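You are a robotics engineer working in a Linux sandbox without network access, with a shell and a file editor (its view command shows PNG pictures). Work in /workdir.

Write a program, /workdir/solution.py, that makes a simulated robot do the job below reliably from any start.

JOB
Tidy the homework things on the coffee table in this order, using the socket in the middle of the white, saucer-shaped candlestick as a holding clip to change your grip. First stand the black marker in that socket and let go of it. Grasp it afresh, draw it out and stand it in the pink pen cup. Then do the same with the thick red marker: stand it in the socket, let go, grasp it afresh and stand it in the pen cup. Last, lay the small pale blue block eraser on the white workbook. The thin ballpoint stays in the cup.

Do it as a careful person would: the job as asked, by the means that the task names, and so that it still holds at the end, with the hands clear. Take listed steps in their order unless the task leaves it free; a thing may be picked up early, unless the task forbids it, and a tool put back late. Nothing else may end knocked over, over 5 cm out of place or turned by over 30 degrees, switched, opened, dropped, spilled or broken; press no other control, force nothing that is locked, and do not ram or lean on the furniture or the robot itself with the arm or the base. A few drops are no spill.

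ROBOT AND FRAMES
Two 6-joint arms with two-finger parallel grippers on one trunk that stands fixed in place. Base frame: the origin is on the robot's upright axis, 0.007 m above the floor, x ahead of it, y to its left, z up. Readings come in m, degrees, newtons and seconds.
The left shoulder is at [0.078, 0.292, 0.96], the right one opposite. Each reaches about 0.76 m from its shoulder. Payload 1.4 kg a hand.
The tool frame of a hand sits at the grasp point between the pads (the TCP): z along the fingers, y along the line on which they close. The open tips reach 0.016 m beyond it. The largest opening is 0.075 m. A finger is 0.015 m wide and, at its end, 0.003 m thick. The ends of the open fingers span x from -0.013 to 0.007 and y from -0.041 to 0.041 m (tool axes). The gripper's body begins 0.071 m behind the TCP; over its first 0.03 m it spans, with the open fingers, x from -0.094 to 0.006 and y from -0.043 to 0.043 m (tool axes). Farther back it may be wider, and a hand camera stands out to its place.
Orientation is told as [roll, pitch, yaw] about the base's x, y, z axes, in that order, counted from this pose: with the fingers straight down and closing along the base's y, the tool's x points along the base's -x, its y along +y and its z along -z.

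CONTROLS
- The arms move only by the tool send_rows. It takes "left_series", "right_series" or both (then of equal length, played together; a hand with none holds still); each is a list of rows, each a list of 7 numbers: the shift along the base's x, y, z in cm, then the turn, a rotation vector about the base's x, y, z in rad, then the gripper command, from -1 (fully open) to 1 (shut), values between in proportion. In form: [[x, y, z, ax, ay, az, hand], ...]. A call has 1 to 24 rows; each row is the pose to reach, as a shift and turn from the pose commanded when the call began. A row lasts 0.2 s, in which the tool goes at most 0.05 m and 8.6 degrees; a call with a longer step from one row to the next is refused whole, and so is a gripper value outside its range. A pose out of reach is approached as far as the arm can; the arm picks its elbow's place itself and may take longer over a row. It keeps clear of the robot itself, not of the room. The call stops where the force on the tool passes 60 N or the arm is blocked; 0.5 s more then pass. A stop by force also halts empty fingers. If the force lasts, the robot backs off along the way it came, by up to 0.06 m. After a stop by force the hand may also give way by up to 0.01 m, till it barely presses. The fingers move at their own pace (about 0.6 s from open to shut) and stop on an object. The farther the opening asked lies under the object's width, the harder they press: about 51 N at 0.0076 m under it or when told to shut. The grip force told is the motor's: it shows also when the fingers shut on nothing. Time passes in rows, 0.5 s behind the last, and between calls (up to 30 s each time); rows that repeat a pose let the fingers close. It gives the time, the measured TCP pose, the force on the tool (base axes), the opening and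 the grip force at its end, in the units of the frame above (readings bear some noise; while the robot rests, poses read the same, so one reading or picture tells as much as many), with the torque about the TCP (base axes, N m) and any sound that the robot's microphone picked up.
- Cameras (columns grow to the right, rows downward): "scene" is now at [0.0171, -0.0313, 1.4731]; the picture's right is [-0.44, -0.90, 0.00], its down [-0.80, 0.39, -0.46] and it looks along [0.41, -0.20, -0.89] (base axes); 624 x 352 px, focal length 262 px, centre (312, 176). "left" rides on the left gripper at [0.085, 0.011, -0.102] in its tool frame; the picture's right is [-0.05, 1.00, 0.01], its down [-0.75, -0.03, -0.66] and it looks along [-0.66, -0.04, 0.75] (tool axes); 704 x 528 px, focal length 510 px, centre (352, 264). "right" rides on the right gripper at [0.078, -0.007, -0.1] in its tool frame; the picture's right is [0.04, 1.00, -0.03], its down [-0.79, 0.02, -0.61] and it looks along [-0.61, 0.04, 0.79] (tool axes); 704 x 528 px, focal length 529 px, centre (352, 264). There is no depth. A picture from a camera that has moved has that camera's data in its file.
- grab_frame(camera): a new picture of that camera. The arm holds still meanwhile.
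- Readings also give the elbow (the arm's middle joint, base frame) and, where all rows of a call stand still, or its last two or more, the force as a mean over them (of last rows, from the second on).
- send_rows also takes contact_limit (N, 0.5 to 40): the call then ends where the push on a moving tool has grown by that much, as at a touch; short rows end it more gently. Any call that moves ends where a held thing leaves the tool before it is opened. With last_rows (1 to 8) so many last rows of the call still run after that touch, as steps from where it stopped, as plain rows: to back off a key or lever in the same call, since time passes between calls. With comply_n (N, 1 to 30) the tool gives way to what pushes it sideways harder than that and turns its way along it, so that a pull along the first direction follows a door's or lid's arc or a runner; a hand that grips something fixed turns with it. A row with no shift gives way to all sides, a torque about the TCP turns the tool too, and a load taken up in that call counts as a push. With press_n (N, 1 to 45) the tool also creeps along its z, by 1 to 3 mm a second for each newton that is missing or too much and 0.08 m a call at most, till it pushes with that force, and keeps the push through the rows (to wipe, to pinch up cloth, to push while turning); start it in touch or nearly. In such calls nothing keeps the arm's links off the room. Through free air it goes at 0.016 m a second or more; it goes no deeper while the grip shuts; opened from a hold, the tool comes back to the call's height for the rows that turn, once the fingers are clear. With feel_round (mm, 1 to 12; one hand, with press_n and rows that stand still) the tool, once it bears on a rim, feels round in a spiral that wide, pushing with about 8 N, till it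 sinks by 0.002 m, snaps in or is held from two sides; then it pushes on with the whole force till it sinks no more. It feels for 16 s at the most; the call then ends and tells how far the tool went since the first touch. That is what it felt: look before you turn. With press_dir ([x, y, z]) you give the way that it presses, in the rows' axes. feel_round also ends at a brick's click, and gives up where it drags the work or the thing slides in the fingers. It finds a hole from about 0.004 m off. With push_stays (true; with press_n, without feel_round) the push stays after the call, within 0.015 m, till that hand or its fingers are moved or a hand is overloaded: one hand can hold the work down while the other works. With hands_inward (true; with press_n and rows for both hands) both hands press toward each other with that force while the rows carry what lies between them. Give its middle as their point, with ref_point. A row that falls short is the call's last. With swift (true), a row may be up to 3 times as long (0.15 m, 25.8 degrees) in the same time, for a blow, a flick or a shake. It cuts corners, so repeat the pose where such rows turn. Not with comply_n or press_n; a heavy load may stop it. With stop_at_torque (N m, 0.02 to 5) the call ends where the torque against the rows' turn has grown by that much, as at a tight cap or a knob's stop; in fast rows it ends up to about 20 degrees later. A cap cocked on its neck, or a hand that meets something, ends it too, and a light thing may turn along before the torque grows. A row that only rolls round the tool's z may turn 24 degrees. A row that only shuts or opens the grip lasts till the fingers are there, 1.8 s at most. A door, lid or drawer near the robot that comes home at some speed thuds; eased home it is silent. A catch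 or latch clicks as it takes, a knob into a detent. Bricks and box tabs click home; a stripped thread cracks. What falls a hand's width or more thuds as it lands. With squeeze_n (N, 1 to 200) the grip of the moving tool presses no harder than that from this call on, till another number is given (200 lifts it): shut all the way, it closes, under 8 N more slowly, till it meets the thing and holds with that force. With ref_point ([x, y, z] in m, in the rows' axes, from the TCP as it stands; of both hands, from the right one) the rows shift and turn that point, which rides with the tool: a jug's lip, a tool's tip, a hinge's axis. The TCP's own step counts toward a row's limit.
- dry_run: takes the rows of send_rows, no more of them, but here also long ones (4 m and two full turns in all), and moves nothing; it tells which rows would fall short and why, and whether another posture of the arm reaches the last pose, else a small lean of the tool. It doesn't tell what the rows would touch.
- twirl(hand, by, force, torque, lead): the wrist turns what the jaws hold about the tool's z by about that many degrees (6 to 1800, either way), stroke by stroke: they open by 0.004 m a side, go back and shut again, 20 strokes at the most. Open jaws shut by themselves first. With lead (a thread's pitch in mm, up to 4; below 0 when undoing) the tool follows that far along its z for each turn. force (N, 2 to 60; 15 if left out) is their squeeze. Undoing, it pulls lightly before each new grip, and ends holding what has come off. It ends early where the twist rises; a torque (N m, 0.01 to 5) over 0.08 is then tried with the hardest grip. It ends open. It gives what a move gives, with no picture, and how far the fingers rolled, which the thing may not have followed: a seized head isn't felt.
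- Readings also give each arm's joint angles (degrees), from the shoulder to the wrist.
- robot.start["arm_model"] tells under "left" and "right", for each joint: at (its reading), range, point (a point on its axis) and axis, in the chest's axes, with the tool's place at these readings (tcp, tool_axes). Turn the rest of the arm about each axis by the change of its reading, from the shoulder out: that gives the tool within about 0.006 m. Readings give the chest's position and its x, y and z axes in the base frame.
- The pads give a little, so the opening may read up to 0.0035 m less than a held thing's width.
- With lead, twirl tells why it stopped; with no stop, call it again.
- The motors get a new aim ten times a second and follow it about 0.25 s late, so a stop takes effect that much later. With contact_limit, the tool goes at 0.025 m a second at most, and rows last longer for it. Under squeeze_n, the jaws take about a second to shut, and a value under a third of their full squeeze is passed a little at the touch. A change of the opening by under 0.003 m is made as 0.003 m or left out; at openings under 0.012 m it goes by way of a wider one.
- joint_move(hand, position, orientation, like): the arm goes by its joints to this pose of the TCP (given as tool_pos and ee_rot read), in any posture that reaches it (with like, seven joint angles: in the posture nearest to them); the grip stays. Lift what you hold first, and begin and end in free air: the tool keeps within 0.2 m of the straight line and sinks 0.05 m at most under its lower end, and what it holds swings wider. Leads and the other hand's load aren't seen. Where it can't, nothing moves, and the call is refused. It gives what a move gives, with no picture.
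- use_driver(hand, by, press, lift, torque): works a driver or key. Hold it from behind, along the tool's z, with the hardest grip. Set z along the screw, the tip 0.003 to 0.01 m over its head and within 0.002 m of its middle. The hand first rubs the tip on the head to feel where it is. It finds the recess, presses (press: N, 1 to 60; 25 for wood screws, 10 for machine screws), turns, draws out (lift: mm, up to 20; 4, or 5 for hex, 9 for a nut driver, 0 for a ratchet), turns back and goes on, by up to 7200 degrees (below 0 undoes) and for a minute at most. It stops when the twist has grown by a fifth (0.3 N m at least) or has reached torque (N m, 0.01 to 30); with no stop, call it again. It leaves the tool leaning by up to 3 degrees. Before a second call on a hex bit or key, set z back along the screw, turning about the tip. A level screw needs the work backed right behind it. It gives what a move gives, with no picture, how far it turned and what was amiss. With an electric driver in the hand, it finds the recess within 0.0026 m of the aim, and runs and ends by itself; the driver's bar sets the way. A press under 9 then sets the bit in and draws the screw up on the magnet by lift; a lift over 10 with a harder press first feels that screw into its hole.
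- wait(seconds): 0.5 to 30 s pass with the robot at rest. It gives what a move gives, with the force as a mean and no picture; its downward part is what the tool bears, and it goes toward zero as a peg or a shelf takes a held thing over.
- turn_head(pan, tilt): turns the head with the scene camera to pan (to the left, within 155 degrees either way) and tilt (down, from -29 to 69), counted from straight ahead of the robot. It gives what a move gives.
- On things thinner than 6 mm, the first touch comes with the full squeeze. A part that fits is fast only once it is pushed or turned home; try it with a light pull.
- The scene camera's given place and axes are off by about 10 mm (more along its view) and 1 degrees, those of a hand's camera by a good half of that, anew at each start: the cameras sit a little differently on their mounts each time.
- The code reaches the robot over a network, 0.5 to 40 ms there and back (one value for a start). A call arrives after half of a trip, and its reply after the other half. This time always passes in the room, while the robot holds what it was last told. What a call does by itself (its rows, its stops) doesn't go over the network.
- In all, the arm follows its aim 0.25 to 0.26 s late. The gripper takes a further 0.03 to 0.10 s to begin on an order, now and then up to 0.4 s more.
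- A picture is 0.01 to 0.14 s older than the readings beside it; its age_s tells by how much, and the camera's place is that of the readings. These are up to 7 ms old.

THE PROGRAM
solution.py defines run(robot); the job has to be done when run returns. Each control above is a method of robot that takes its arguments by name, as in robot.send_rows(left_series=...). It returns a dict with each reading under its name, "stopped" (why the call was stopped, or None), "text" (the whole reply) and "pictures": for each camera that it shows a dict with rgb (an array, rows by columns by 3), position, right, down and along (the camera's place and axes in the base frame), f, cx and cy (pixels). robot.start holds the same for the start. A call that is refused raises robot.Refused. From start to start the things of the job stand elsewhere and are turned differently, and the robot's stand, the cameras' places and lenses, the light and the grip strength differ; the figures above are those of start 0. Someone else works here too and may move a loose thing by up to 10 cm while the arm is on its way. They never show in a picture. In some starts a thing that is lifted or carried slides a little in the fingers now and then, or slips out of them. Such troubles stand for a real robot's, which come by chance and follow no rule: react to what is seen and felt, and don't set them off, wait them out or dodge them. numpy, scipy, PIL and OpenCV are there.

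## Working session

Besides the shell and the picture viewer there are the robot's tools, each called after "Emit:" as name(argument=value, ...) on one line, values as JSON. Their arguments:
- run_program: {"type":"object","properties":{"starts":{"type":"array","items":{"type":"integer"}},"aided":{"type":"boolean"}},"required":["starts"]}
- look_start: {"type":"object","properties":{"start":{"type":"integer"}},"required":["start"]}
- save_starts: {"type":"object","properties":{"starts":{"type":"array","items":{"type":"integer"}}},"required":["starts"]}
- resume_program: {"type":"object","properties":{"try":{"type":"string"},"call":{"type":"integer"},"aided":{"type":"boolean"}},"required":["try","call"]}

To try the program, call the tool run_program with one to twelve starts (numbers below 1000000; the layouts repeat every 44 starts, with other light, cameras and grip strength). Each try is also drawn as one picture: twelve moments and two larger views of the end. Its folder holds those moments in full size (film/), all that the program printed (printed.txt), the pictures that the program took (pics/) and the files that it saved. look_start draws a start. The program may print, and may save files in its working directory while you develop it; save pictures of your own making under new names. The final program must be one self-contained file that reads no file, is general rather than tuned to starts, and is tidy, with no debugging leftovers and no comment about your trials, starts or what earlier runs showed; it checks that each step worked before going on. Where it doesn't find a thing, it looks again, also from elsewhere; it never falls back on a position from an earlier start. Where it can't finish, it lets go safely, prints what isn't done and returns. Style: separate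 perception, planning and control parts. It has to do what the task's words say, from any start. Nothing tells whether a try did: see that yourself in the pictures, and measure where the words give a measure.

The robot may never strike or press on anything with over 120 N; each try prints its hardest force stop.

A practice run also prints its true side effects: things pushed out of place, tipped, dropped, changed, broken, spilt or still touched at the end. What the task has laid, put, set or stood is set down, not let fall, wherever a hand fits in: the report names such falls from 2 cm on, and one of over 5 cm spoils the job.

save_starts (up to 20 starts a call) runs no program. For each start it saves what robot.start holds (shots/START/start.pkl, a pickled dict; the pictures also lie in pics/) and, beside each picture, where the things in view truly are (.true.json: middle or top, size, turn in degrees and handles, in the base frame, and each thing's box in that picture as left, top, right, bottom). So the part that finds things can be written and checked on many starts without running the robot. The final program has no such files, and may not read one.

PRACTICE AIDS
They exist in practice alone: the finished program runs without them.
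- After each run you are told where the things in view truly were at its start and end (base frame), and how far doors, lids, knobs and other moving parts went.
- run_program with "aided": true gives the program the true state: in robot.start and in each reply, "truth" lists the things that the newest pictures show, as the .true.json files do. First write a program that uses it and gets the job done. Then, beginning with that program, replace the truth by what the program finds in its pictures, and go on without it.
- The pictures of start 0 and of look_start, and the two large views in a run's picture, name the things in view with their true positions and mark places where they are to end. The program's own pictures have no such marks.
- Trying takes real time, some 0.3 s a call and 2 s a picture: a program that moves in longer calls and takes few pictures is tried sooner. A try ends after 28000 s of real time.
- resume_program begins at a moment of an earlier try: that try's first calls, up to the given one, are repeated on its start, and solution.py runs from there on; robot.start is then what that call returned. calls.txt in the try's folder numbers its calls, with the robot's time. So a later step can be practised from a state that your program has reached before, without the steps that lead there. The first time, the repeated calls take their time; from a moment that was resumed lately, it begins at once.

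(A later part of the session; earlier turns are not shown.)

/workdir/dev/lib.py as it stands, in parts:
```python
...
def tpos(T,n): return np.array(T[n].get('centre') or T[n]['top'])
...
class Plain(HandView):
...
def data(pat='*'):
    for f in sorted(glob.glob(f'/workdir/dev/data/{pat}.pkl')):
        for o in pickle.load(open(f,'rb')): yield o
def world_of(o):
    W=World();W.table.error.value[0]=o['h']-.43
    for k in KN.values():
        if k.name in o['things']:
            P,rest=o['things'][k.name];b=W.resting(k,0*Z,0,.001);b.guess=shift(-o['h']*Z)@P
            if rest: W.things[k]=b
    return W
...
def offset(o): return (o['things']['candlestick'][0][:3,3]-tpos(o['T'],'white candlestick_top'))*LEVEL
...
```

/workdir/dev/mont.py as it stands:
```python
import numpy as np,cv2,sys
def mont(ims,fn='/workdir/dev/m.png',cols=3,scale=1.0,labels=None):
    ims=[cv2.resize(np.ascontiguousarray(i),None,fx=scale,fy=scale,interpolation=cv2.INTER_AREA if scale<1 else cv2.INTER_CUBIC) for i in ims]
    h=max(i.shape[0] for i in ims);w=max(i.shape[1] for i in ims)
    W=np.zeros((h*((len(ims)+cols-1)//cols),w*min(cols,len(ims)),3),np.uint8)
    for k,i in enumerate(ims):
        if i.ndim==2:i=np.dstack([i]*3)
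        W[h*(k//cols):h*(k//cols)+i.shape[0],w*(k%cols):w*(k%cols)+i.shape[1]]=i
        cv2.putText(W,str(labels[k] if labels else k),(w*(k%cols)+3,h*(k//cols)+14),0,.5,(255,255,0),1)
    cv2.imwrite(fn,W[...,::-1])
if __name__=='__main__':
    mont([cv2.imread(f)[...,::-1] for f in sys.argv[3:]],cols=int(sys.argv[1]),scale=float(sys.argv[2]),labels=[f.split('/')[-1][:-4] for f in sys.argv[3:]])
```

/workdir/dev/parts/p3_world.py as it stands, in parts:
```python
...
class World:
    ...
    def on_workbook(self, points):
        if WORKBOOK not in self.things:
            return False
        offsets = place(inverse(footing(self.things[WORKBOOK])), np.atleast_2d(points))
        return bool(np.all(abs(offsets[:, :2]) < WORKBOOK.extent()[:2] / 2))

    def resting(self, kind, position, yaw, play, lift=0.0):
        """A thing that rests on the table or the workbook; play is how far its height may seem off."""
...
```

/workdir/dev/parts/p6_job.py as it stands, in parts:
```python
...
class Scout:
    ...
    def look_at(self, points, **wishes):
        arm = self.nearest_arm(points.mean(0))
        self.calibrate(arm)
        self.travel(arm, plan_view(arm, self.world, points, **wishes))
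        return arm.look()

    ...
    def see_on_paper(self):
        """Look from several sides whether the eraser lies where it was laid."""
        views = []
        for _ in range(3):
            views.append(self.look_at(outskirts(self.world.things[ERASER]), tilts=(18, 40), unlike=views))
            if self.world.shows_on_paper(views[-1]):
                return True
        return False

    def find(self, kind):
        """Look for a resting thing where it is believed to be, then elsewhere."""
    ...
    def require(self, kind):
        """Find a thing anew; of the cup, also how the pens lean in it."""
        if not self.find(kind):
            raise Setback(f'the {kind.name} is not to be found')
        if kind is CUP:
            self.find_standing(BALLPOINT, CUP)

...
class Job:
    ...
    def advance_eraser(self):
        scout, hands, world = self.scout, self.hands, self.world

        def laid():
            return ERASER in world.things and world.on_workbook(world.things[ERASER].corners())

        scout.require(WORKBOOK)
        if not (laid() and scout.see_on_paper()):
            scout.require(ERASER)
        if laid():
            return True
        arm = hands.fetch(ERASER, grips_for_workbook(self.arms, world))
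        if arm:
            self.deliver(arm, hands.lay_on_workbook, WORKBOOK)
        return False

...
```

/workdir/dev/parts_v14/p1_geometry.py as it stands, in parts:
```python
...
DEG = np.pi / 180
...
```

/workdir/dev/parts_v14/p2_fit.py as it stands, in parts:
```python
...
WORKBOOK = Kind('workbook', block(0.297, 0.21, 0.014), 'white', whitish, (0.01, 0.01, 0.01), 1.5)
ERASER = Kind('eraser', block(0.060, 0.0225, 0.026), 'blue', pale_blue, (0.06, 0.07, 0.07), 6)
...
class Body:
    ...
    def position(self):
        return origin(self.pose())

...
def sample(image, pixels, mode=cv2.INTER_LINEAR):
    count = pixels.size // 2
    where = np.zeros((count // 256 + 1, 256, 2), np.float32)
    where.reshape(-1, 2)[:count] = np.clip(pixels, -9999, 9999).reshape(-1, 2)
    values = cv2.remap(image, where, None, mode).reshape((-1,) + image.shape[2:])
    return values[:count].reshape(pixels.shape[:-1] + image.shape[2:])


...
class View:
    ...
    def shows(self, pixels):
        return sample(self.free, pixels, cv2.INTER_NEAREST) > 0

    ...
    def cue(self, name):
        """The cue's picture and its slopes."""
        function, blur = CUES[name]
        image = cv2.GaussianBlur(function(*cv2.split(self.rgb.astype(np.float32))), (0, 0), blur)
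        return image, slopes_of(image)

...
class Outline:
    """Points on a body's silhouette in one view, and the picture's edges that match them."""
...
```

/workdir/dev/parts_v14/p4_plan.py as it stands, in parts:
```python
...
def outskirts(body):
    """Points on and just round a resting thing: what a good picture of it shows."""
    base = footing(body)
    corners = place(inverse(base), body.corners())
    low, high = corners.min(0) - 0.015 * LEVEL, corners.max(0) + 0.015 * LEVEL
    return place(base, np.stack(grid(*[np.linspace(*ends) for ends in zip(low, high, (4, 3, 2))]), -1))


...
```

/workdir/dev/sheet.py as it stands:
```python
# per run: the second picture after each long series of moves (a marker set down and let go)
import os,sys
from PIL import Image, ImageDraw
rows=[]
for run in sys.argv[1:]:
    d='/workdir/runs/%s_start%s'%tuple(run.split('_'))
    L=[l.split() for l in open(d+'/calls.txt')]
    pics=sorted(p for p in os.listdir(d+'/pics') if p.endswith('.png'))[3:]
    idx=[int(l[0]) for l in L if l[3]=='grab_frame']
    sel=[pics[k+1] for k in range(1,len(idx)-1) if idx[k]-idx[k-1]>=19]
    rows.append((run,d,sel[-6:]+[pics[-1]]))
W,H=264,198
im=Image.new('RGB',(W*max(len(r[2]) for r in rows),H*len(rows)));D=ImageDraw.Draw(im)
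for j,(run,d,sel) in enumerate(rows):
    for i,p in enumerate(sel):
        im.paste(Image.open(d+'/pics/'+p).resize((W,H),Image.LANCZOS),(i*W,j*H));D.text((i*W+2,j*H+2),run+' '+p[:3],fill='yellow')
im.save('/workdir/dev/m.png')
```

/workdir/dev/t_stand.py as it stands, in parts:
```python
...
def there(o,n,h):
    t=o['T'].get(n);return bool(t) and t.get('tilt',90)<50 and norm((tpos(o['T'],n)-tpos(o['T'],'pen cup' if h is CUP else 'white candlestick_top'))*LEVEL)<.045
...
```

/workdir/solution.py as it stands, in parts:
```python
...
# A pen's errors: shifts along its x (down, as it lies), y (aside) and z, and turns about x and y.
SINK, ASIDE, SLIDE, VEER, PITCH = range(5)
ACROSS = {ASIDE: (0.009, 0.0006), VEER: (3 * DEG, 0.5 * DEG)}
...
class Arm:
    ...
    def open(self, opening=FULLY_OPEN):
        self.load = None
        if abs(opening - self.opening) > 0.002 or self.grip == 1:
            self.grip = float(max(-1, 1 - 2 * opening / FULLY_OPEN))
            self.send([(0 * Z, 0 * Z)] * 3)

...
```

```bash
cd /workdir/dev && md5sum ../solution.py; grep -l "shows_on_paper" *.py | grep -v final; sed -n 1,60p t_wb8.py; sed -n 180,290p parts/p2_fit.py
```

```text
f20e6c35946864092fe977f507041901  ../solution.py
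e13.py
s4.py
from t_wb import *
t=Table();t.error.value[0]=-.43
for name in('workbook','eraser'):
  F=pickle.load(open('/tmp/f_%s.pkl'%name,'rb'))
  for o,vis,rows in F:
    v=view_of(o);ERASER.size.value=o.get('esize',np.zeros(3))
    for r in rows:
        O=Outline(Body(KN[name],t,r['P'],[0]*6),v);im=v.colours()[0]
        r['step']={}
        for i,j in((6,8),(4,7),(3,6),(7,7),(5,5)):
            k=v.focal/510
            a=sample(im,O.pixels-i*k*O.normals);b=sample(im,O.pixels+j*k*O.normals)
            r['step'][i,j]=norm(ndimage.uniform_filter1d(a-b,5,axis=0,mode='wrap'))
  pickle.dump(F,open('/tmp/g_%s.pkl'%name,'wb'))

    def silhouette(self, pixels):
        return np.arange(len(pixels))


# ======================================================================================
# Perception, 2: pictures, and the fitting of outlines to their edges
# ======================================================================================

# Each cue turns a picture into one in which a thing is lighter than its ground,
# scaled so that a faint edge has a slope of about 1: (function of r, g, b; blur in pixels).
CUES = {
    'white': (lambda r, g, b: np.minimum(g, b) / 7, 0.7),
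    'red': (lambda r, g, b: (r - g) / 5, 0.7),
    'blue': (lambda r, g, b: (1.6 * b - 0.6 * r) / 6, 0.7),
    'bluish': (lambda r, g, b: np.log((b + 15) / (r + 15)) / 0.007, 1.2),
    'blue on white': (lambda r, g, b: np.log((b + 15) / (r + 15)) / 0.02, 0.9),
    'dark': (lambda r, g, b: -np.log(r + g + 2 * b + 80) / 0.05, 0.7),
}
CUE_ON_PAPER = {'blue': 'blue on white', 'bluish': 'dark', 'red': 'red'}


def sample(image, pixels, mode=cv2.INTER_LINEAR):
    count = pixels.size // 2
    where = np.zeros((count // 256 + 1, 256, 2), np.float32)
    where.reshape(-1, 2)[:count] = np.clip(pixels, -9999, 9999).reshape(-1, 2)
    values = cv2.remap(image, where, None, mode).reshape((-1,) + image.shape[2:])
    return values[:count].reshape(pixels.shape[:-1] + image.shape[2:])


def slopes_of(image):
    return np.dstack([cv2.Sobel(image, -1, 1, 0), cv2.Sobel(image, -1, 0, 1)]) / 8


def edge_strength(across, along):
    """The slope across an outline, as far as the picture's edge runs the outline's way."""
    return np.maximum(across - 1.5 * abs(along), 0)


def saturate(strength):
    return strength / (strength + 1)


class View:
    """One picture; subclasses know where its camera was."""

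    def __init__(self, picture):
        self.rgb, self.focal = picture['rgb'], picture['f']
        self.centre = np.array([picture['cx'], picture['cy']]) - 0.5
        axes = Rotation.from_matrix(np.transpose([picture[k] for k in ('right', 'down', 'along')]))
        self.told = frame(axes.as_matrix(), picture['position'])
        self.free = np.pad(np.ones(np.subtract(self.rgb.shape[:2], 4), np.uint8), 2)
        self.known_edges = []

    def pixels(self, points):
        return points[..., :2] / np.maximum(points[..., 2:], 0.01) * self.focal + self.centre

    def project(self, points):
        return self.pixels(place(inverse(self.camera()), points))

    def rays(self, pixels):
        """Directions in the camera's axes."""
        return unit(np.concatenate([(pixels - self.centre) / self.focal, 0 * pixels[..., :1] + 1], -1))

    def on_level(self, pixels, height):
        camera = self.camera()
        rays = self.rays(pixels) @ camera[:3, :3].T
        return origin(camera) + times((height - camera[2, 3]) / np.minimum(rays[..., 2], -0.05), rays)

    def shows(self, pixels):
        return sample(self.free, pixels, cv2.INTER_NEAREST) > 0

    @functools.lru_cache(maxsize=10)
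    def cue(self, name):
        """The cue's picture and its slopes."""
        function, blur = CUES[name]
        image = cv2.GaussianBlur(function(*cv2.split(self.rgb.astype(np.float32))), (0, 0), blur)
        return image, slopes_of(image)

    @functools.lru_cache(maxsize=4)
    def colours(self):
        """Lightness and two hues, and their slopes along the rows and along the columns."""
        r, g, b = cv2.split(np.log(self.rgb.astype(np.float32) + 18))
        parts = ((r + g + b) / 0.11, 0.6), ((r - g) / 0.05, 1.0), ((b - r) / 0.02, 1.2)
        image = np.dstack([cv2.GaussianBlur(part, (0, 0), blur) for part, blur in parts])
        return image, [np.ascontiguousarray(slopes) for slopes in np.dsplit(slopes_of(image), 2)]

    def duplicate(self):
        """The same view with a mask of its own."""
        view = copy.copy(self)
        view.free = self.free.copy()
        return view

    def hide(self, pixels, margin):
        polygon = [np.clip(pixels, -9999, 9999).round().astype(np.int32)]
        cv2.fillPoly(self.free, polygon, 0)
        cv2.polylines(self.free, polygon, True, 0, 2 * margin)


class SceneView(View):
    def __init__(self, picture, mount_error):
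        super().__init__(picture)
        self.mount_error, self.slack = mount_error, Unknown(*[0.003] * 3, *[0.2 * DEG] * 3)

    def camera(self):
        return self.told @ nudge(self.mount_error.value + self.slack.value)

    def unknowns(self):
        return [self.mount_error, self.slack]
```

```bash
cd /workdir/dev && cat s4.py; cat t_wb.py | head -40; grep -n "see_on_paper" /workdir/runs/*/trace.txt | awk -F: '{print $1, $NF}' | awk '{print $NF}' | sort | uniq -c; cat base.py | head -40
```

```text
from lib import *
import collections;R=collections.defaultdict(list)
for o in data('01[34]*'):
    if o['load'] or 'workbook' not in o['things'] or 'eraser' not in o['T']: continue
    W=world_of(o);p=tpos(o['T'],'eraser')+offset(o);on=W.on_workbook(p)
    if len(R[o['run'],on])>11: continue
    v=Plain(o);W.things[ERASER]=b=W.resting(ERASER,p if on else W.things[WORKBOOK].position(),o['T']['eraser']['yaw']*DEG,.001)
    if Outline(b,v).visible.mean()>.9: R[o['run'],on].append(int(W.shows_on_paper(v)))
for k in sorted(R,key=lambda k:k[1]): print(k[0][1:3]+k[0][9:],k[1],''.join(map(str,R[k])),end='; ')
"""collect candidates: t_wb.py kind part"""
from lib import *
import json
def scenes():
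    for f in sorted(glob.glob('data/*.pkl')):
        r=f[5:-4];o=next(o for o in data(r) if o['done'] and 'workbook' in o['T'] and 'eraser' in o['T']);P=sorted(glob.glob(f'../runs/{r}/pics/*scene.png'))[1];yield dict(o,scene=P,i=-1)
def view_of(o):
    if 'scene' not in o: return Plain(o)
    L=pickle.load(open(f"../runs/{o['run']}/log.pkl",'rb'));p=next(r['pictures']['scene'] for n,k,r in L[1:] if 'scene' in r['pictures'])
    v=SceneView(dict(p,rgb=np.ascontiguousarray(cv2.imread(o['scene'])[...,::-1])),Unknown(*[1]*6))
    v.hide(v.project(np.c_[[(STAND_EDGE_X,-.4),(STAND_EDGE_X,.4),(-.1,.4),(-.1,-.4)],[STAND_Z]*4]),margin=1);return v
if __name__=='__main__':
  name=sys.argv[1];K=KN[name];R=[]
  for n,o in enumerate(itertools.chain(scenes(),data('01[3-9]*'))):
    if n%2!=int(sys.argv[2]) or not o['done'] or o['load'] or name not in o['T'] or 'candlestick' not in o['things'] or (o['run']=='019_start35' and o['i']>400): continue
    v=view_of(o);W=world_of(o);ERASER.size.value=o.get('esize',np.zeros(3));sc='scene' in o
    t=tpos(o['T'],name)+offset(o)*(not sc)
    if K is ERASER and W.on_workbook(t): continue
    c=tpos(o['T'],'pen cup') if sc else v.on_level(np.array([352.,170]),o['h'])
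    if not sc and norm(c-origin(v.camera()))>.6: continue
    vis=Outline(W.resting(K,t,o['T'][name]['yaw']*DEG-(K is ERASER)*np.pi/2,.001),v).visible.mean()
    if not sc and vis<.5 and (norm(c-origin(v.camera()))<.33 or n%5 and o['run']!='019_start34'): continue
    if K is ERASER and not sc and norm(t-origin(v.camera()))>.25 and n%3: continue
    G=sweep(v,lambda at,yaw:W.resting(K,at,yaw,.005),c if sc or vis<.5 else t,.48 if sc else .2 if vis<.5 else .12,5)
    for b in G: fit([b],[v],[b.error])
    R.append((o,vis,[(b.pose(),norm((b.position()-t)*LEVEL)) for b in G]))
  pickle.dump(R,open('/tmp/c_%s%s.pkl'%(name,sys.argv[2]),'wb'));print(len(R))
      1 False
    112 True
import numpy as np
from scipy.spatial.transform import Rotation as Rot
DOWN=np.diag([-1.,1.,-1.])
def rv(v): return Rot.from_rotvec(v).as_matrix()
def rot_of(rpy): return Rot.from_euler('xyz',rpy,degrees=True).as_matrix()@DOWN
def rpy_of(R): return Rot.from_matrix(R@DOWN).as_euler('xyz',degrees=True)
def fk_model(m,q):
    p=np.array(m['tcp']);R=np.array(m['tool_axes']).T
    for j in (6,5,4,3,1,0):
        a=np.array(m['axis'][j]);a=a/np.linalg.norm(a);o=np.array(m['point'][j]);Q=rv(a*np.radians(q[j]-m['at'][j]))
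        p=o+Q@(p-o);R=Q@R
    return p+[0,0,.96],R
def ik(side,p,R):
    s=1 if side=='left' else -1
    W=p-0.044*R[:,0]-0.1663*R[:,2]-[0.06,0.3*s,0.96]
    az=np.arctan2(W[1],W[0]);u=np.array([np.cos(az),np.sin(az),0]);n=np.array([-u[1],u[0],0])
    z=R[:,2];lat=np.arcsin(np.clip(z@n,-1,1));pitch=np.arctan2(z@u,z[2])%(2*np.pi)
    r=np.hypot(W[0],W[1])-0.02-0.074*np.sin(pitch);h=W[2]-0.074*np.cos(pitch)
    d=np.hypot(r,h);a,b=0.264,0.2522
    el=np.arccos(np.clip((d*d-a*a-b*b)/(2*a*b),-1,1))
    q2=np.arctan2(r,h)-np.arctan2(b*np.sin(el),a+b*np.cos(el));q3=el+np.radians(13.76)
    y0=n-(n@z)*z;y0/=np.linalg.norm(y0);x0=np.cross(y0,z)
    roll=np.arctan2(R[:,0]@y0,R[:,0]@x0)
    return np.degrees([-s*az,q2,0,q3,pitch-q2-q3,np.pi/2+s*lat,-s*roll]),d
import pickle,time
LOG=[]
def truth_of(r,T=None):
    T={} if T is None else T
    for t in r.get('truth',[]):
        n=t['name']
        if n=='marker': n='black' if t['size'][2]>0.2 else 'red'
        if 'top' in t: n+='_top'
        T[n]=t
    return T
class Rob:
    def __init__(s,robot): s.r=robot;s.st=robot.start;s.g={'left':-1,'right':-1};s.T=truth_of(robot.start);s.log('start',robot.start)
    def log(s,tag,r):
        LOG.append((tag,r));truth_of(r,s.T)
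        if 'left_tool_pos' in r: s.st=r
    def pose(s,h): return np.array(s.st[h+'_tool_pos']),rot_of(s.st[h+'_ee_rot'])
```

```bash
cd /workdir/dev && cat lib.py | head -60; ls data | tail -20; cat take.py | head -30
```

```text
import pickle,glob,time,sys,os,truth as tr
from mont import mont
for _f in sorted(glob.glob('/workdir/dev/parts/p*.py')): exec(compile(open(_f).read(),_f,'exec'))
np.set_printoptions(precision=1,suppress=True,linewidth=220)
def told(st,c): return frame(Rotation.from_euler('xyz',st[c+'_ee_rot'],degrees=True).as_matrix()@np.diag([-1.,1,-1]),st[c+'_tool_pos'])
KN={'black':BLACK,'red':RED,'eraser':ERASER,'workbook':WORKBOOK,'pen cup':CUP,'white candlestick_top':CANDLESTICK,'ballpoint pen':BALLPOINT}
def tpos(T,n): return np.array(T[n].get('centre') or T[n]['top'])
def draw(view,bodies,k=1,gamma=.7):
    im=np.clip((view.rgb/255.)**gamma*255,0,255).astype(np.uint8);im[view.free==0]//=2
    im=cv2.resize(im,None,fx=k,fy=k,interpolation=cv2.INTER_CUBIC)
    for b in bodies:
        if b is None: continue
        for u in (b if isinstance(b,Outline) else Outline(b,view)).pixels:
            x,y=((u+.5)*k).astype(int)
            if 0<=x<im.shape[1] and 0<=y<im.shape[0]: im[y:y+2,x:x+2]=(0,255,0)
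    return im
class Plain(HandView):
    def __init__(s,o):
        C=o['cam'];View.__init__(s,dict(rgb=np.ascontiguousarray(cv2.imread(o['file'])[...,::-1]),f=o['f'],cx=352,cy=264,right=C[:3,0],down=C[:3,1],along=C[:3,2],position=C[:3,3]));s.o=o;s.opening=o['opening'];s.hide_hand()
    def tool(s): return s.o['tool']
    def mount(s): return inverse(s.o['tool'])@s.o['cam']
    def unknowns(s): return []
def data(pat='*'):
    for f in sorted(glob.glob(f'/workdir/dev/data/{pat}.pkl')):
        for o in pickle.load(open(f,'rb')): yield o
def world_of(o):
    W=World();W.table.error.value[0]=o['h']-.43
    for k in KN.values():
        if k.name in o['things']:
            P,rest=o['things'][k.name];b=W.resting(k,0*Z,0,.001);b.guess=shift(-o['h']*Z)@P
            if rest: W.things[k]=b
    return W
def strip(v,P,k=3,w=14,l=125):
    a=P[:3,2];c=P[:3,3];s=unit(np.cross(a,c-v.camera()[:3,3]))
    pts=c+np.arange(-l,l,1/k)[None,:,None]/1000*a+np.arange(-w,w,1/k)[:,None,None]/1000*s
    im=sample(v.rgb,v.project(pts),cv2.INTER_CUBIC);return ((im/255.)**.6*255).astype(np.uint8)
def offset(o): return (o['things']['candlestick'][0][:3,3]-tpos(o['T'],'white candlestick_top'))*LEVEL
if os.path.exists('/workdir/dev/m.png'): os.remove('/workdir/dev/m.png')
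025_start1783.pkl
025_start1829.pkl
025_start1876.pkl
025_start1922.pkl
025_start1968.pkl
025_start2014.pkl
025_start2060.pkl
037_start4204.pkl
037_start4430.pkl
039_start4657.pkl
039_start4747.pkl
046_start4611.pkl
046_start4657.pkl
046_start4747.pkl
049_start4702.pkl
049_start4792.pkl
049_start4838.pkl
049_start4883.pkl
049_start5035.pkl
049_start5046.pkl
"""take.py NNN: views.pkl -> data/"""
import sys,glob,pickle,os,truth as tr
for d in [d for d in glob.glob(f'/workdir/runs/{sys.argv[1]}*') if os.path.exists(d+'/views.pkl')]:
    L=pickle.load(open(d+'/log.pkl','rb'));V=pickle.load(open(d+'/views.pkl','rb'));P=sorted(glob.glob(d+'/pics/*.png'),key=lambda f:int(f.split('/')[-1].split('_')[0]))[2:];T={};j=0
    for o in V:
        while j<=o['i']: tr.parse(L[j][2].get('truth',[]),T);j+=1
        o.update(T=dict(T),fresh=list(tr.parse(L[o['i']][2].get('truth',[]))),file=P[o['npic']],run=os.path.basename(d))
    pickle.dump(V,open('/workdir/dev/data/'+os.path.basename(d)+'.pkl','wb'))
```

```bash
cd /workdir/dev && python3 take.py 065 && cat > t_paper.py <<'EOF'
from lib import *
import collections;R=collections.defaultdict(list)
def share(W,view):
    rim = Outline(W.things[ERASER], view).pixels
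    inside, around = (rim.mean(0) + np.multiply.outer(scales, rim - rim.mean(0)) for scales in (np.linspace(0.3, 1.1, 9), [1.6, 2]))
    blueness = view.cue('blue on white')[0]
    paper = np.quantile(sample(blueness, around), 0.8)
    return ((sample(blueness, inside) > paper + 3) & view.shows(inside)).mean()
for o in itertools.chain(data('01[34]*'),data('02[45]*'),data('0[346]*')):
    if o['load'] or 'workbook' not in o['things'] or 'eraser' not in o['T'] or 'candlestick' not in o['things']: continue
    W=world_of(o);p=tpos(o['T'],'eraser')+offset(o);on=W.on_workbook(p)
    if len(R[o['run'],on])>9: continue
    v=Plain(o)
    if on and ERASER in W.things and W.on_workbook(W.things[ERASER].position()): b=W.things[ERASER]
    else: W.things[ERASER]=b=W.resting(ERASER,p if on else W.things[WORKBOOK].position(),o['T']['eraser']['yaw']*DEG-np.pi/2,.001)
    if Outline(b,v).visible.mean()>.9: R[o['run'],on].append(share(W,v))
neg=np.array([x for k in R if not k[1] for x in R[k]]);pos=np.array([x for k in R if k[1] for x in R[k]])
print(len(neg),np.sort(neg)[-15:]*100);print(len(pos),np.sort(pos)[:25]*100)
for k in R:
    if k[0][:3]=='065': print(k,np.array(R[k])*100)
EOF
timeout 500 python3 t_paper.py
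```

```text
314 [ 0.8  1.1  1.5  1.9  2.4  2.7  2.8  3.9  5.6  9.1 10.1 12.2 13.3 28.2 46.9]
98 [ 0.4  3.2  3.9  5.2  6.   6.1  6.3  7.8  8.1  8.6  8.7  9.2  9.4 10.  13.8 14.7 15.2 16.3 17.2 26.4 30.4 30.5 60.2 62.6 62.9]
('065_start6374', False) [0. 0. 0. 0. 0. 0. 0. 0.]
('065_start6374', True) [73.2 70.3]
('065_start6462', False) [0. 0. 0. 0. 0. 0. 0. 0. 0.]
('065_start6462', True) [26.4  0.4  3.2  3.9  6.1 16.3  8.6 30.5  6.3  9.4]
```

```bash
cd /workdir/dev && cat ed.py && cat > e38.py <<'EOF'
p='/workdir/dev/parts/p6_job.py'
s=open(p).read()
old='''        if not (laid() and scout.see_on_paper()):
            scout.require(ERASER)
        if laid():
'''
new='''        if not laid():
            scout.require(ERASER)
        elif not (scout.see_on_paper() or scout.find(ERASER)):
            print('The eraser was laid on the workbook and is nowhere else, but is not plainly seen there.')
            return True
        if laid():
'''
assert s.count(old)==1; s=s.replace(old,new)
old='''        for _ in range(3):
            views.append(self.look_at(outskirts(self.world.things[ERASER]), tilts=(18, 40), unlike=views))
'''
assert s.count(old)==1; s=s.replace(old,old.replace('range(3)','range(5)'))
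open(p,'w').write(s)
EOF
python3 e38.py && ./build.sh final && python3 lint.py; md5sum ../solution.py; cp ../solution.py final_v15.py; rm -rf parts_v15; cp -r parts parts_v15; diff final_v14.py final_v15.py; sed -n '/^def plan_view/,/^def /p' parts/p4_plan.py
```

```text
import glob
def sub(a,b,n=1):
    hit=[f for f in glob.glob('/workdir/dev/parts/p*.py') if a in open(f).read()]
    assert len(hit)==1,(len(hit),a[:80]);s=open(hit[0]).read();assert n==0 or s.count(a)==n,(s.count(a),a[:80]);open(hit[0],'w').write(s.replace(a,b))
def redef(head,new):
    """replace the def/class that starts with this line"""
    hit=[f for f in glob.glob('/workdir/dev/parts/p*.py') if '\n'+head in open(f).read()];assert len(hit)==1,(hit,head)
    L=open(hit[0]).read().split('\n');I=[i for i,l in enumerate(L) if l.startswith(head)];assert len(I)==1,head;i=I[0];ind=len(head)-len(head.lstrip());j=i+1
    while j<len(L) and (not L[j].strip() or len(L[j])-len(L[j].lstrip())>ind): j+=1
    k=j
    while not L[k-1].strip(): k-=1
    open(hit[0],'w').write('\n'.join(L[:i]+(new.strip('\n').split('\n')+L[k:] if new.strip() else L[j:])))
local reddish b
local any_colour g
local any_colour b
default never given linearise step
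default never given cup_stances count
local pose view
default never given deliver attempts
2402 lines; >110: 14 max 117
2d9048e6f2f4b1fb132d7a7d0cdad190  ../solution.py
929a930
>         self.shunned = None  # a holder in which a marker may stand unseen
1109a1111,1112
>         if self.shunned:
>             found.append((*[self.things[self.shunned].position() + 0.125 * Z] * 2, 0.53 * BLACK.length))
1919a1923,1932
>     def in_place(self, view, kind):
>         """Whether a picture shows a thing where it is believed to be; if not, that belief stays."""
>         known = self.world.things[kind]
>         found = self.world.detect(view, kind, known.position(), 0.03)
>         if not found or ground_gap(found, known) > 0.008:
>             return False
>         self.world.sighted(found, view, same_within=np.inf)
>         self.world.refine()
>         return True
> 
1951c1964
<         for _ in range(3):
---
>         for _ in range(5):
1985,1986c1998,1999
<         views = []
<         for _ in range(4):
---
>         centre, views = world.things[holder].position(), []
>         for _ in range(6):
1989c2002
<             if self.check(views[-1], holder) > 0.01:
---
>             if self.check(views[-1], holder, centre) > 0.01:
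1992a2006,2007
>             if len(views) == 4:
>                 break
1996c2011,2014
<         """In which of these holders a marker stands (None: it lies on the table)."""
---
>         """In which of these holders a marker stands (None: it lies on the table).
> 
>         Till it is seen elsewhere, the arms keep clear of the holder that it last stood in.
>         """
1999,2002c2017,2026
<         for holder in sorted(holders, key=lambda holder: holder is not believed):
<             if self.find_standing(pen, holder) if holder else self.find(pen):
<                 return holder
<             world.things.pop(pen, None)
---
>         try:
>             for holder in sorted(holders, key=lambda holder: holder is not believed):
>                 if self.find_standing(pen, holder) if holder else self.find(pen):
>                     return holder
>                 world.things.pop(pen, None)
>                 world.shunned = believed
>         finally:
>             world.shunned = None
>             if believed and pen not in world.things:
>                 known.carrier, world.things[pen] = world.things[believed], known
2006d2029
<         known.carrier, world.things[pen] = world.things[CUP], known
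2185c2208
<             self.expect(scout.check(view, CANDLESTICK) < 0.01, CANDLESTICK)
---
>             self.expect(scout.in_place(view, CANDLESTICK), CANDLESTICK)
2330c2353
<         if not (laid() and scout.see_on_paper()):
---
>         if not laid():
2331a2355,2357
>         elif not (scout.see_on_paper() or scout.find(ERASER)):
>             print('The eraser was laid on the workbook and is nowhere else, but is not plainly seen there.')
>             return True
def plan_view(arm, world, points, distances=(0.22, 0.42), tilts=(0, 35), unlike=()):
    """Joints for a near, steep view of the points, from another side than the views `unlike`."""
    q, cameras, shown = viewpoints(arm, world, points, distances, tilts)
    offset = origin(cameras) - points.mean(0)
    merit = 6 * shown - 3 * norm(offset) + 3 * unit(offset)[:, 2] - 0.12 * norm(q - arm.joints())
    novelty = 0.35
    for view in unlike:
        novelty = np.minimum(novelty, norm(unit(offset) - unit(origin(view.camera()) - points.mean(0))))
    return q[(merit + 4 * novelty).argmax()]


def plan_calibration(arm, world, count):
```

Emit:
run_program(starts=[6469,6488,6489,6490,6491,6493,6495,6496,6506])

```text
start 6469: the program ran to its end; ended at 695 s after 391 calls; force stops 0; side effects: none; picture: runs/066_start6469/film.png
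truly, at the start (base frame, m): marker middle [0.292, -0.146, 0.448], turned -84.0 degrees; white candlestick top [0.416, 0.093, 0.446], turned 16.0 degrees; marker middle [0.277, -0.124, 0.448], turned -84.0 degrees; eraser middle [0.321, 0.049, 0.453], turned -20.0 degrees; workbook middle [0.541, -0.413, 0.448], turned 17.0 degrees; ballpoint pen middle [0.43, -0.046, 0.527], turned -11.0 degrees; pen cup middle [0.427, -0.066, 0.503], turned -11.0 degrees; enamel candlestick middle [0.428, 0.097, 0.458], turned 16.0 degrees; coffee table middle [0.436, -0.04, 0.221], turned -86.0 degrees; glass middle [0.565, 0.357, 0.506], turned -84.0 degrees
truly, at the end (base frame, m): marker middle [0.45, -0.047, 0.551], turned -83.0 degrees; white candlestick top [0.418, 0.094, 0.446], turned 16.0 degrees; pen cup top [0.427, -0.066, 0.445], turned -11.0 degrees; marker middle [0.421, -0.064, 0.537], turned -140.0 degrees; eraser middle [0.546, -0.414, 0.467], turned -93.0 degrees; workbook middle [0.541, -0.413, 0.448], turned 17.0 degrees

start 6488: the program ran to its end; ended at 706 s after 431 calls; force stops 0; side effects: none; picture: runs/066_start6488/film.png
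truly, at the start (base frame, m): marker middle [0.386, -0.045, 0.45], turned -89.0 degrees; white candlestick top [0.536, 0.235, 0.448], turned 1.0 degrees; marker middle [0.38, 0.023, 0.45], turned -89.0 degrees; eraser middle [0.456, 0.136, 0.457], turned 123.0 degrees; workbook middle [0.576, -0.208, 0.45], turned -165.0 degrees; enamel candlestick middle [0.549, 0.235, 0.46], turned 1.0 degrees; ballpoint pen middle [0.563, 0.077, 0.53], turned -2.0 degrees; pen cup middle [0.564, 0.057, 0.506], turned -1.0 degrees; coffee table middle [0.547, 0.095, 0.222], turned -91.0 degrees; glass middle [0.71, 0.482, 0.508], turned -89.0 degrees
truly, at the end (base frame, m): marker middle [0.548, 0.055, 0.554], turned 35.0 degrees; white candlestick top [0.542, 0.234, 0.448], turned 1.0 degrees; pen cup top [0.564, 0.057, 0.447], turned -1.0 degrees; marker middle [0.572, 0.082, 0.538], turned 117.0 degrees; eraser middle [0.541, -0.191, 0.471], turned 45.0 degrees; workbook middle [0.576, -0.208, 0.45], turned -165.0 degrees; round speaker pairing button middle [0.186, -0.83, 0.478], slid to -0.0 (shut 0.0, open 0.002)
truly, parts that move: round speaker pairing button slides from 0 (shut) to 2 (open) mm: -0 at the start, -0 to -0 on the way, -0 at the end
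Trying again: the red marker did not go down to the bottom of the cup.
Trying again: the eraser is not seen where it was.

start 6489: the program ran to its end; ended at 699 s after 393 calls; force stops 0; side effects: none; picture: runs/066_start6489/film.png
truly, at the start (base frame, m): marker middle [0.269, 0.027, 0.419], turned -96.0 degrees; white candlestick top [0.433, 0.235, 0.416], turned -6.0 degrees; marker middle [0.263, 0.002, 0.419], turned -96.0 degrees; eraser middle [0.309, 0.122, 0.425], turned -30.0 degrees; workbook middle [0.383, -0.23, 0.418], turned 80.0 degrees; ballpoint pen middle [0.455, 0.072, 0.498], turned -97.0 degrees; pen cup middle [0.436, 0.074, 0.474], turned -96.0 degrees; enamel candlestick middle [0.446, 0.234, 0.428], turned -6.0 degrees; glass middle [0.625, 0.439, 0.476], turned -96.0 degrees; coffee table middle [0.426, 0.095, 0.202], turned -98.0 degrees
truly, at the end (base frame, m): marker middle [0.437, 0.061, 0.523], turned 146.0 degrees; white candlestick top [0.434, 0.234, 0.416], turned -6.0 degrees; marker middle [0.444, 0.099, 0.507], turned 169.0 degrees; eraser middle [0.382, -0.23, 0.439], turned -10.0 degrees; workbook middle [0.383, -0.23, 0.418], turned 80.0 degrees
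Trying again: the eraser is not seen where it was.

start 6490: the program ran to its end; ended at 794 s after 467 calls; force stops 0; side effects: none; picture: runs/066_start6490/film.png
truly, at the start (base frame, m): marker middle [0.368, 0.014, 0.431], turned -86.0 degrees; white candlestick top [0.494, 0.254, 0.428], turned 4.0 degrees; marker middle [0.355, 0.035, 0.431], turned -86.0 degrees; eraser middle [0.371, 0.205, 0.436], turned -180.0 degrees; workbook middle [0.554, -0.227, 0.43], turned 33.0 degrees; ballpoint pen middle [0.522, 0.095, 0.51], turned 81.0 degrees; enamel candlestick middle [0.507, 0.255, 0.44], turned 4.0 degrees; pen cup middle [0.542, 0.093, 0.486], turned 82.0 degrees; glass middle [0.649, 0.501, 0.488], turned -86.0 degrees; coffee table middle [0.513, 0.115, 0.207], turned -87.0 degrees
truly, at the end (base frame, m): marker middle [0.525, 0.069, 0.534], turned 56.0 degrees; white candlestick top [0.499, 0.254, 0.428], turned 4.0 degrees; marker middle [0.543, 0.103, 0.52], turned -142.0 degrees; eraser middle [0.556, -0.228, 0.45], turned -58.0 degrees; workbook middle [0.554, -0.227, 0.43], turned 33.0 degrees; round speaker pairing button middle [0.335, -0.82, 0.469], slid to -0.0 (shut 0.0, open 0.002)
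truly, parts that move: round speaker pairing button slides from 0 (shut) to 2 (open) mm: -0 at the start, -0 to -0 on the way, -0 at the end
Trying again: the black marker is not seen where it was.
Trying again: the fingers did not get down beside the black marker.

start 6491: the program ran to its end; ended at 470 s after 298 calls; force stops 0; side effects: none; picture: runs/066_start6491/film.png
truly, at the start (base frame, m): marker middle [0.309, -0.259, 0.435], turned -90.0 degrees; white candlestick top [0.453, -0.03, 0.433], turned 0.0 degrees; marker middle [0.296, -0.237, 0.435], turned -90.0 degrees; eraser middle [0.354, -0.069, 0.441], turned -26.0 degrees; workbook middle [0.431, -0.453, 0.434], turned -173.0 degrees; ballpoint pen middle [0.482, -0.208, 0.514], turned 145.0 degrees; pen cup middle [0.492, -0.191, 0.49], turned 146.0 degrees; enamel candlestick middle [0.465, -0.03, 0.445], turned 0.0 degrees; coffee table middle [0.461, -0.17, 0.211], turned -92.0 degrees
truly, at the end (base frame, m): marker middle [0.481, -0.187, 0.539], turned 38.0 degrees; white candlestick top [0.456, -0.029, 0.433], turned 0.0 degrees; marker middle [0.502, -0.198, 0.524], turned -42.0 degrees; eraser middle [0.43, -0.452, 0.455], turned -83.0 degrees; workbook middle [0.431, -0.453, 0.434], turned -173.0 degrees

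start 6493: the program ran to its end; ended at 584 s after 350 calls; force stops 0; side effects: none; picture: runs/066_start6493/film.png
truly, at the start (base frame, m): marker middle [0.321, -0.018, 0.445], turned -90.0 degrees; white candlestick top [0.467, 0.212, 0.443], turned 0.0 degrees; marker middle [0.309, 0.004, 0.445], turned -90.0 degrees; eraser middle [0.337, 0.158, 0.451], turned 106.0 degrees; workbook middle [0.495, -0.254, 0.445], turned -97.0 degrees; enamel candlestick middle [0.48, 0.212, 0.455], turned 0.0 degrees; ballpoint pen middle [0.507, 0.053, 0.524], turned -91.0 degrees; pen cup middle [0.487, 0.052, 0.5], turned -90.0 degrees; glass middle [0.643, 0.45, 0.503], turned -90.0 degrees; coffee table middle [0.475, 0.072, 0.22], turned -92.0 degrees
truly, at the end (base frame, m): marker middle [0.489, 0.04, 0.549], turned -163.0 degrees; white candlestick top [0.467, 0.212, 0.443], turned 0.0 degrees; marker middle [0.497, 0.076, 0.533], turned -167.0 degrees; eraser middle [0.494, -0.253, 0.465], turned -7.0 degrees; workbook middle [0.495, -0.254, 0.445], turned -97.0 degrees
Trying again: the black marker is not seen where it was.

start 6495: the program ran to its end; ended at 774 s after 444 calls; force stops 0; side effects: none; picture: runs/066_start6495/film.png
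truly, at the start (base frame, m): marker middle [0.267, -0.175, 0.448], turned -92.0 degrees; white candlestick top [0.431, 0.1, 0.446], turned -2.0 degrees; marker middle [0.264, -0.105, 0.448], turned -92.0 degrees; eraser middle [0.285, 0.03, 0.455], turned 145.0 degrees; workbook middle [0.41, -0.352, 0.448], turned -159.0 degrees; ballpoint pen middle [0.468, -0.092, 0.527], turned -132.0 degrees; pen cup middle [0.452, -0.08, 0.503], turned -131.0 degrees; enamel candlestick middle [0.443, 0.1, 0.458], turned -2.0 degrees; coffee table middle [0.435, -0.04, 0.216], turned -93.0 degrees
truly, at the end (base frame, m): marker middle [0.447, -0.089, 0.552], turned -53.0 degrees; white candlestick top [0.431, 0.101, 0.446], turned -2.0 degrees; marker middle [0.459, -0.071, 0.537], turned -141.0 degrees; eraser middle [0.409, -0.353, 0.469], turned 89.0 degrees; workbook middle [0.41, -0.352, 0.448], turned -159.0 degrees

start 6496: the program ran to its end; ended at 579 s after 351 calls; force stops 0; side effects: none; picture: runs/066_start6496/film.png
truly, at the start (base frame, m): marker middle [0.385, -0.025, 0.443], turned -90.0 degrees; white candlestick top [0.531, 0.202, 0.441], turned 0.0 degrees; marker middle [0.373, -0.003, 0.443], turned -90.0 degrees; eraser middle [0.351, 0.045, 0.449], turned 18.0 degrees; workbook middle [0.56, -0.25, 0.443], turned -171.0 degrees; ballpoint pen middle [0.565, 0.023, 0.523], turned -138.0 degrees; pen cup middle [0.551, 0.037, 0.499], turned -137.0 degrees; enamel candlestick middle [0.544, 0.202, 0.453], turned 0.0 degrees; coffee table middle [0.538, 0.062, 0.221], turned -92.0 degrees
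truly, at the end (base frame, m): marker middle [0.54, 0.024, 0.548], turned 91.0 degrees; white candlestick top [0.535, 0.202, 0.441], turned 0.0 degrees; marker middle [0.562, 0.06, 0.531], turned -104.0 degrees; eraser middle [0.531, -0.254, 0.463], turned -41.0 degrees; workbook middle [0.56, -0.25, 0.443], turned -171.0 degrees; round speaker pairing button middle [0.231, -0.853, 0.482], slid to -0.0 (shut 0.0, open 0.002)
truly, parts that move: round speaker pairing button slides from 0 (shut) to 2 (open) mm: -0 at the start, -0 to -0 on the way, -0 at the end
Trying again: the black marker is not seen where it was.
Trying again: the red marker slipped out of the fingers.

start 6506: the program ran to its end; ended at 558 s after 338 calls; force stops 0; side effects: none; picture: runs/066_start6506/film.png
truly, at the start (base frame, m): marker middle [0.274, 0.122, 0.449], turned -85.0 degrees; white candlestick top [0.406, 0.411, 0.447], turned 5.0 degrees; marker middle [0.263, 0.19, 0.449], turned -85.0 degrees; eraser middle [0.301, 0.33, 0.454], turned 116.0 degrees; workbook middle [0.553, 0.031, 0.449], turned -76.0 degrees; enamel candlestick middle [0.418, 0.412, 0.459], turned 5.0 degrees; ballpoint pen middle [0.458, 0.255, 0.528], turned -86.0 degrees; pen cup middle [0.439, 0.253, 0.504], turned -85.0 degrees; coffee table middle [0.425, 0.272, 0.22], turned -87.0 degrees; glass middle [0.563, 0.669, 0.507], turned -85.0 degrees
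truly, at the end (base frame, m): marker middle [0.437, 0.263, 0.553], turned 28.0 degrees; white candlestick top [0.425, 0.406, 0.447], turned 7.0 degrees; marker middle [0.438, 0.243, 0.538], turned -6.0 degrees; eraser middle [0.554, 0.027, 0.468], turned 54.0 degrees; workbook middle [0.552, 0.029, 0.449], turned -75.0 degrees; enamel candlestick middle [0.437, 0.408, 0.459], turned 7.0 degrees; glass middle [0.563, 0.669, 0.507], turned -85.0 degrees; pen cup middle [0.439, 0.253, 0.504], turned -85.0 degrees
Trying again: the candlestick is not seen where it was.
```

```bash
cd /workdir/dev && python3 sheet.py 066_6469 066_6488 066_6489 066_6490 066_6491 066_6493 066_6495 066_6496 066_6506
```

```text
(no output)
```

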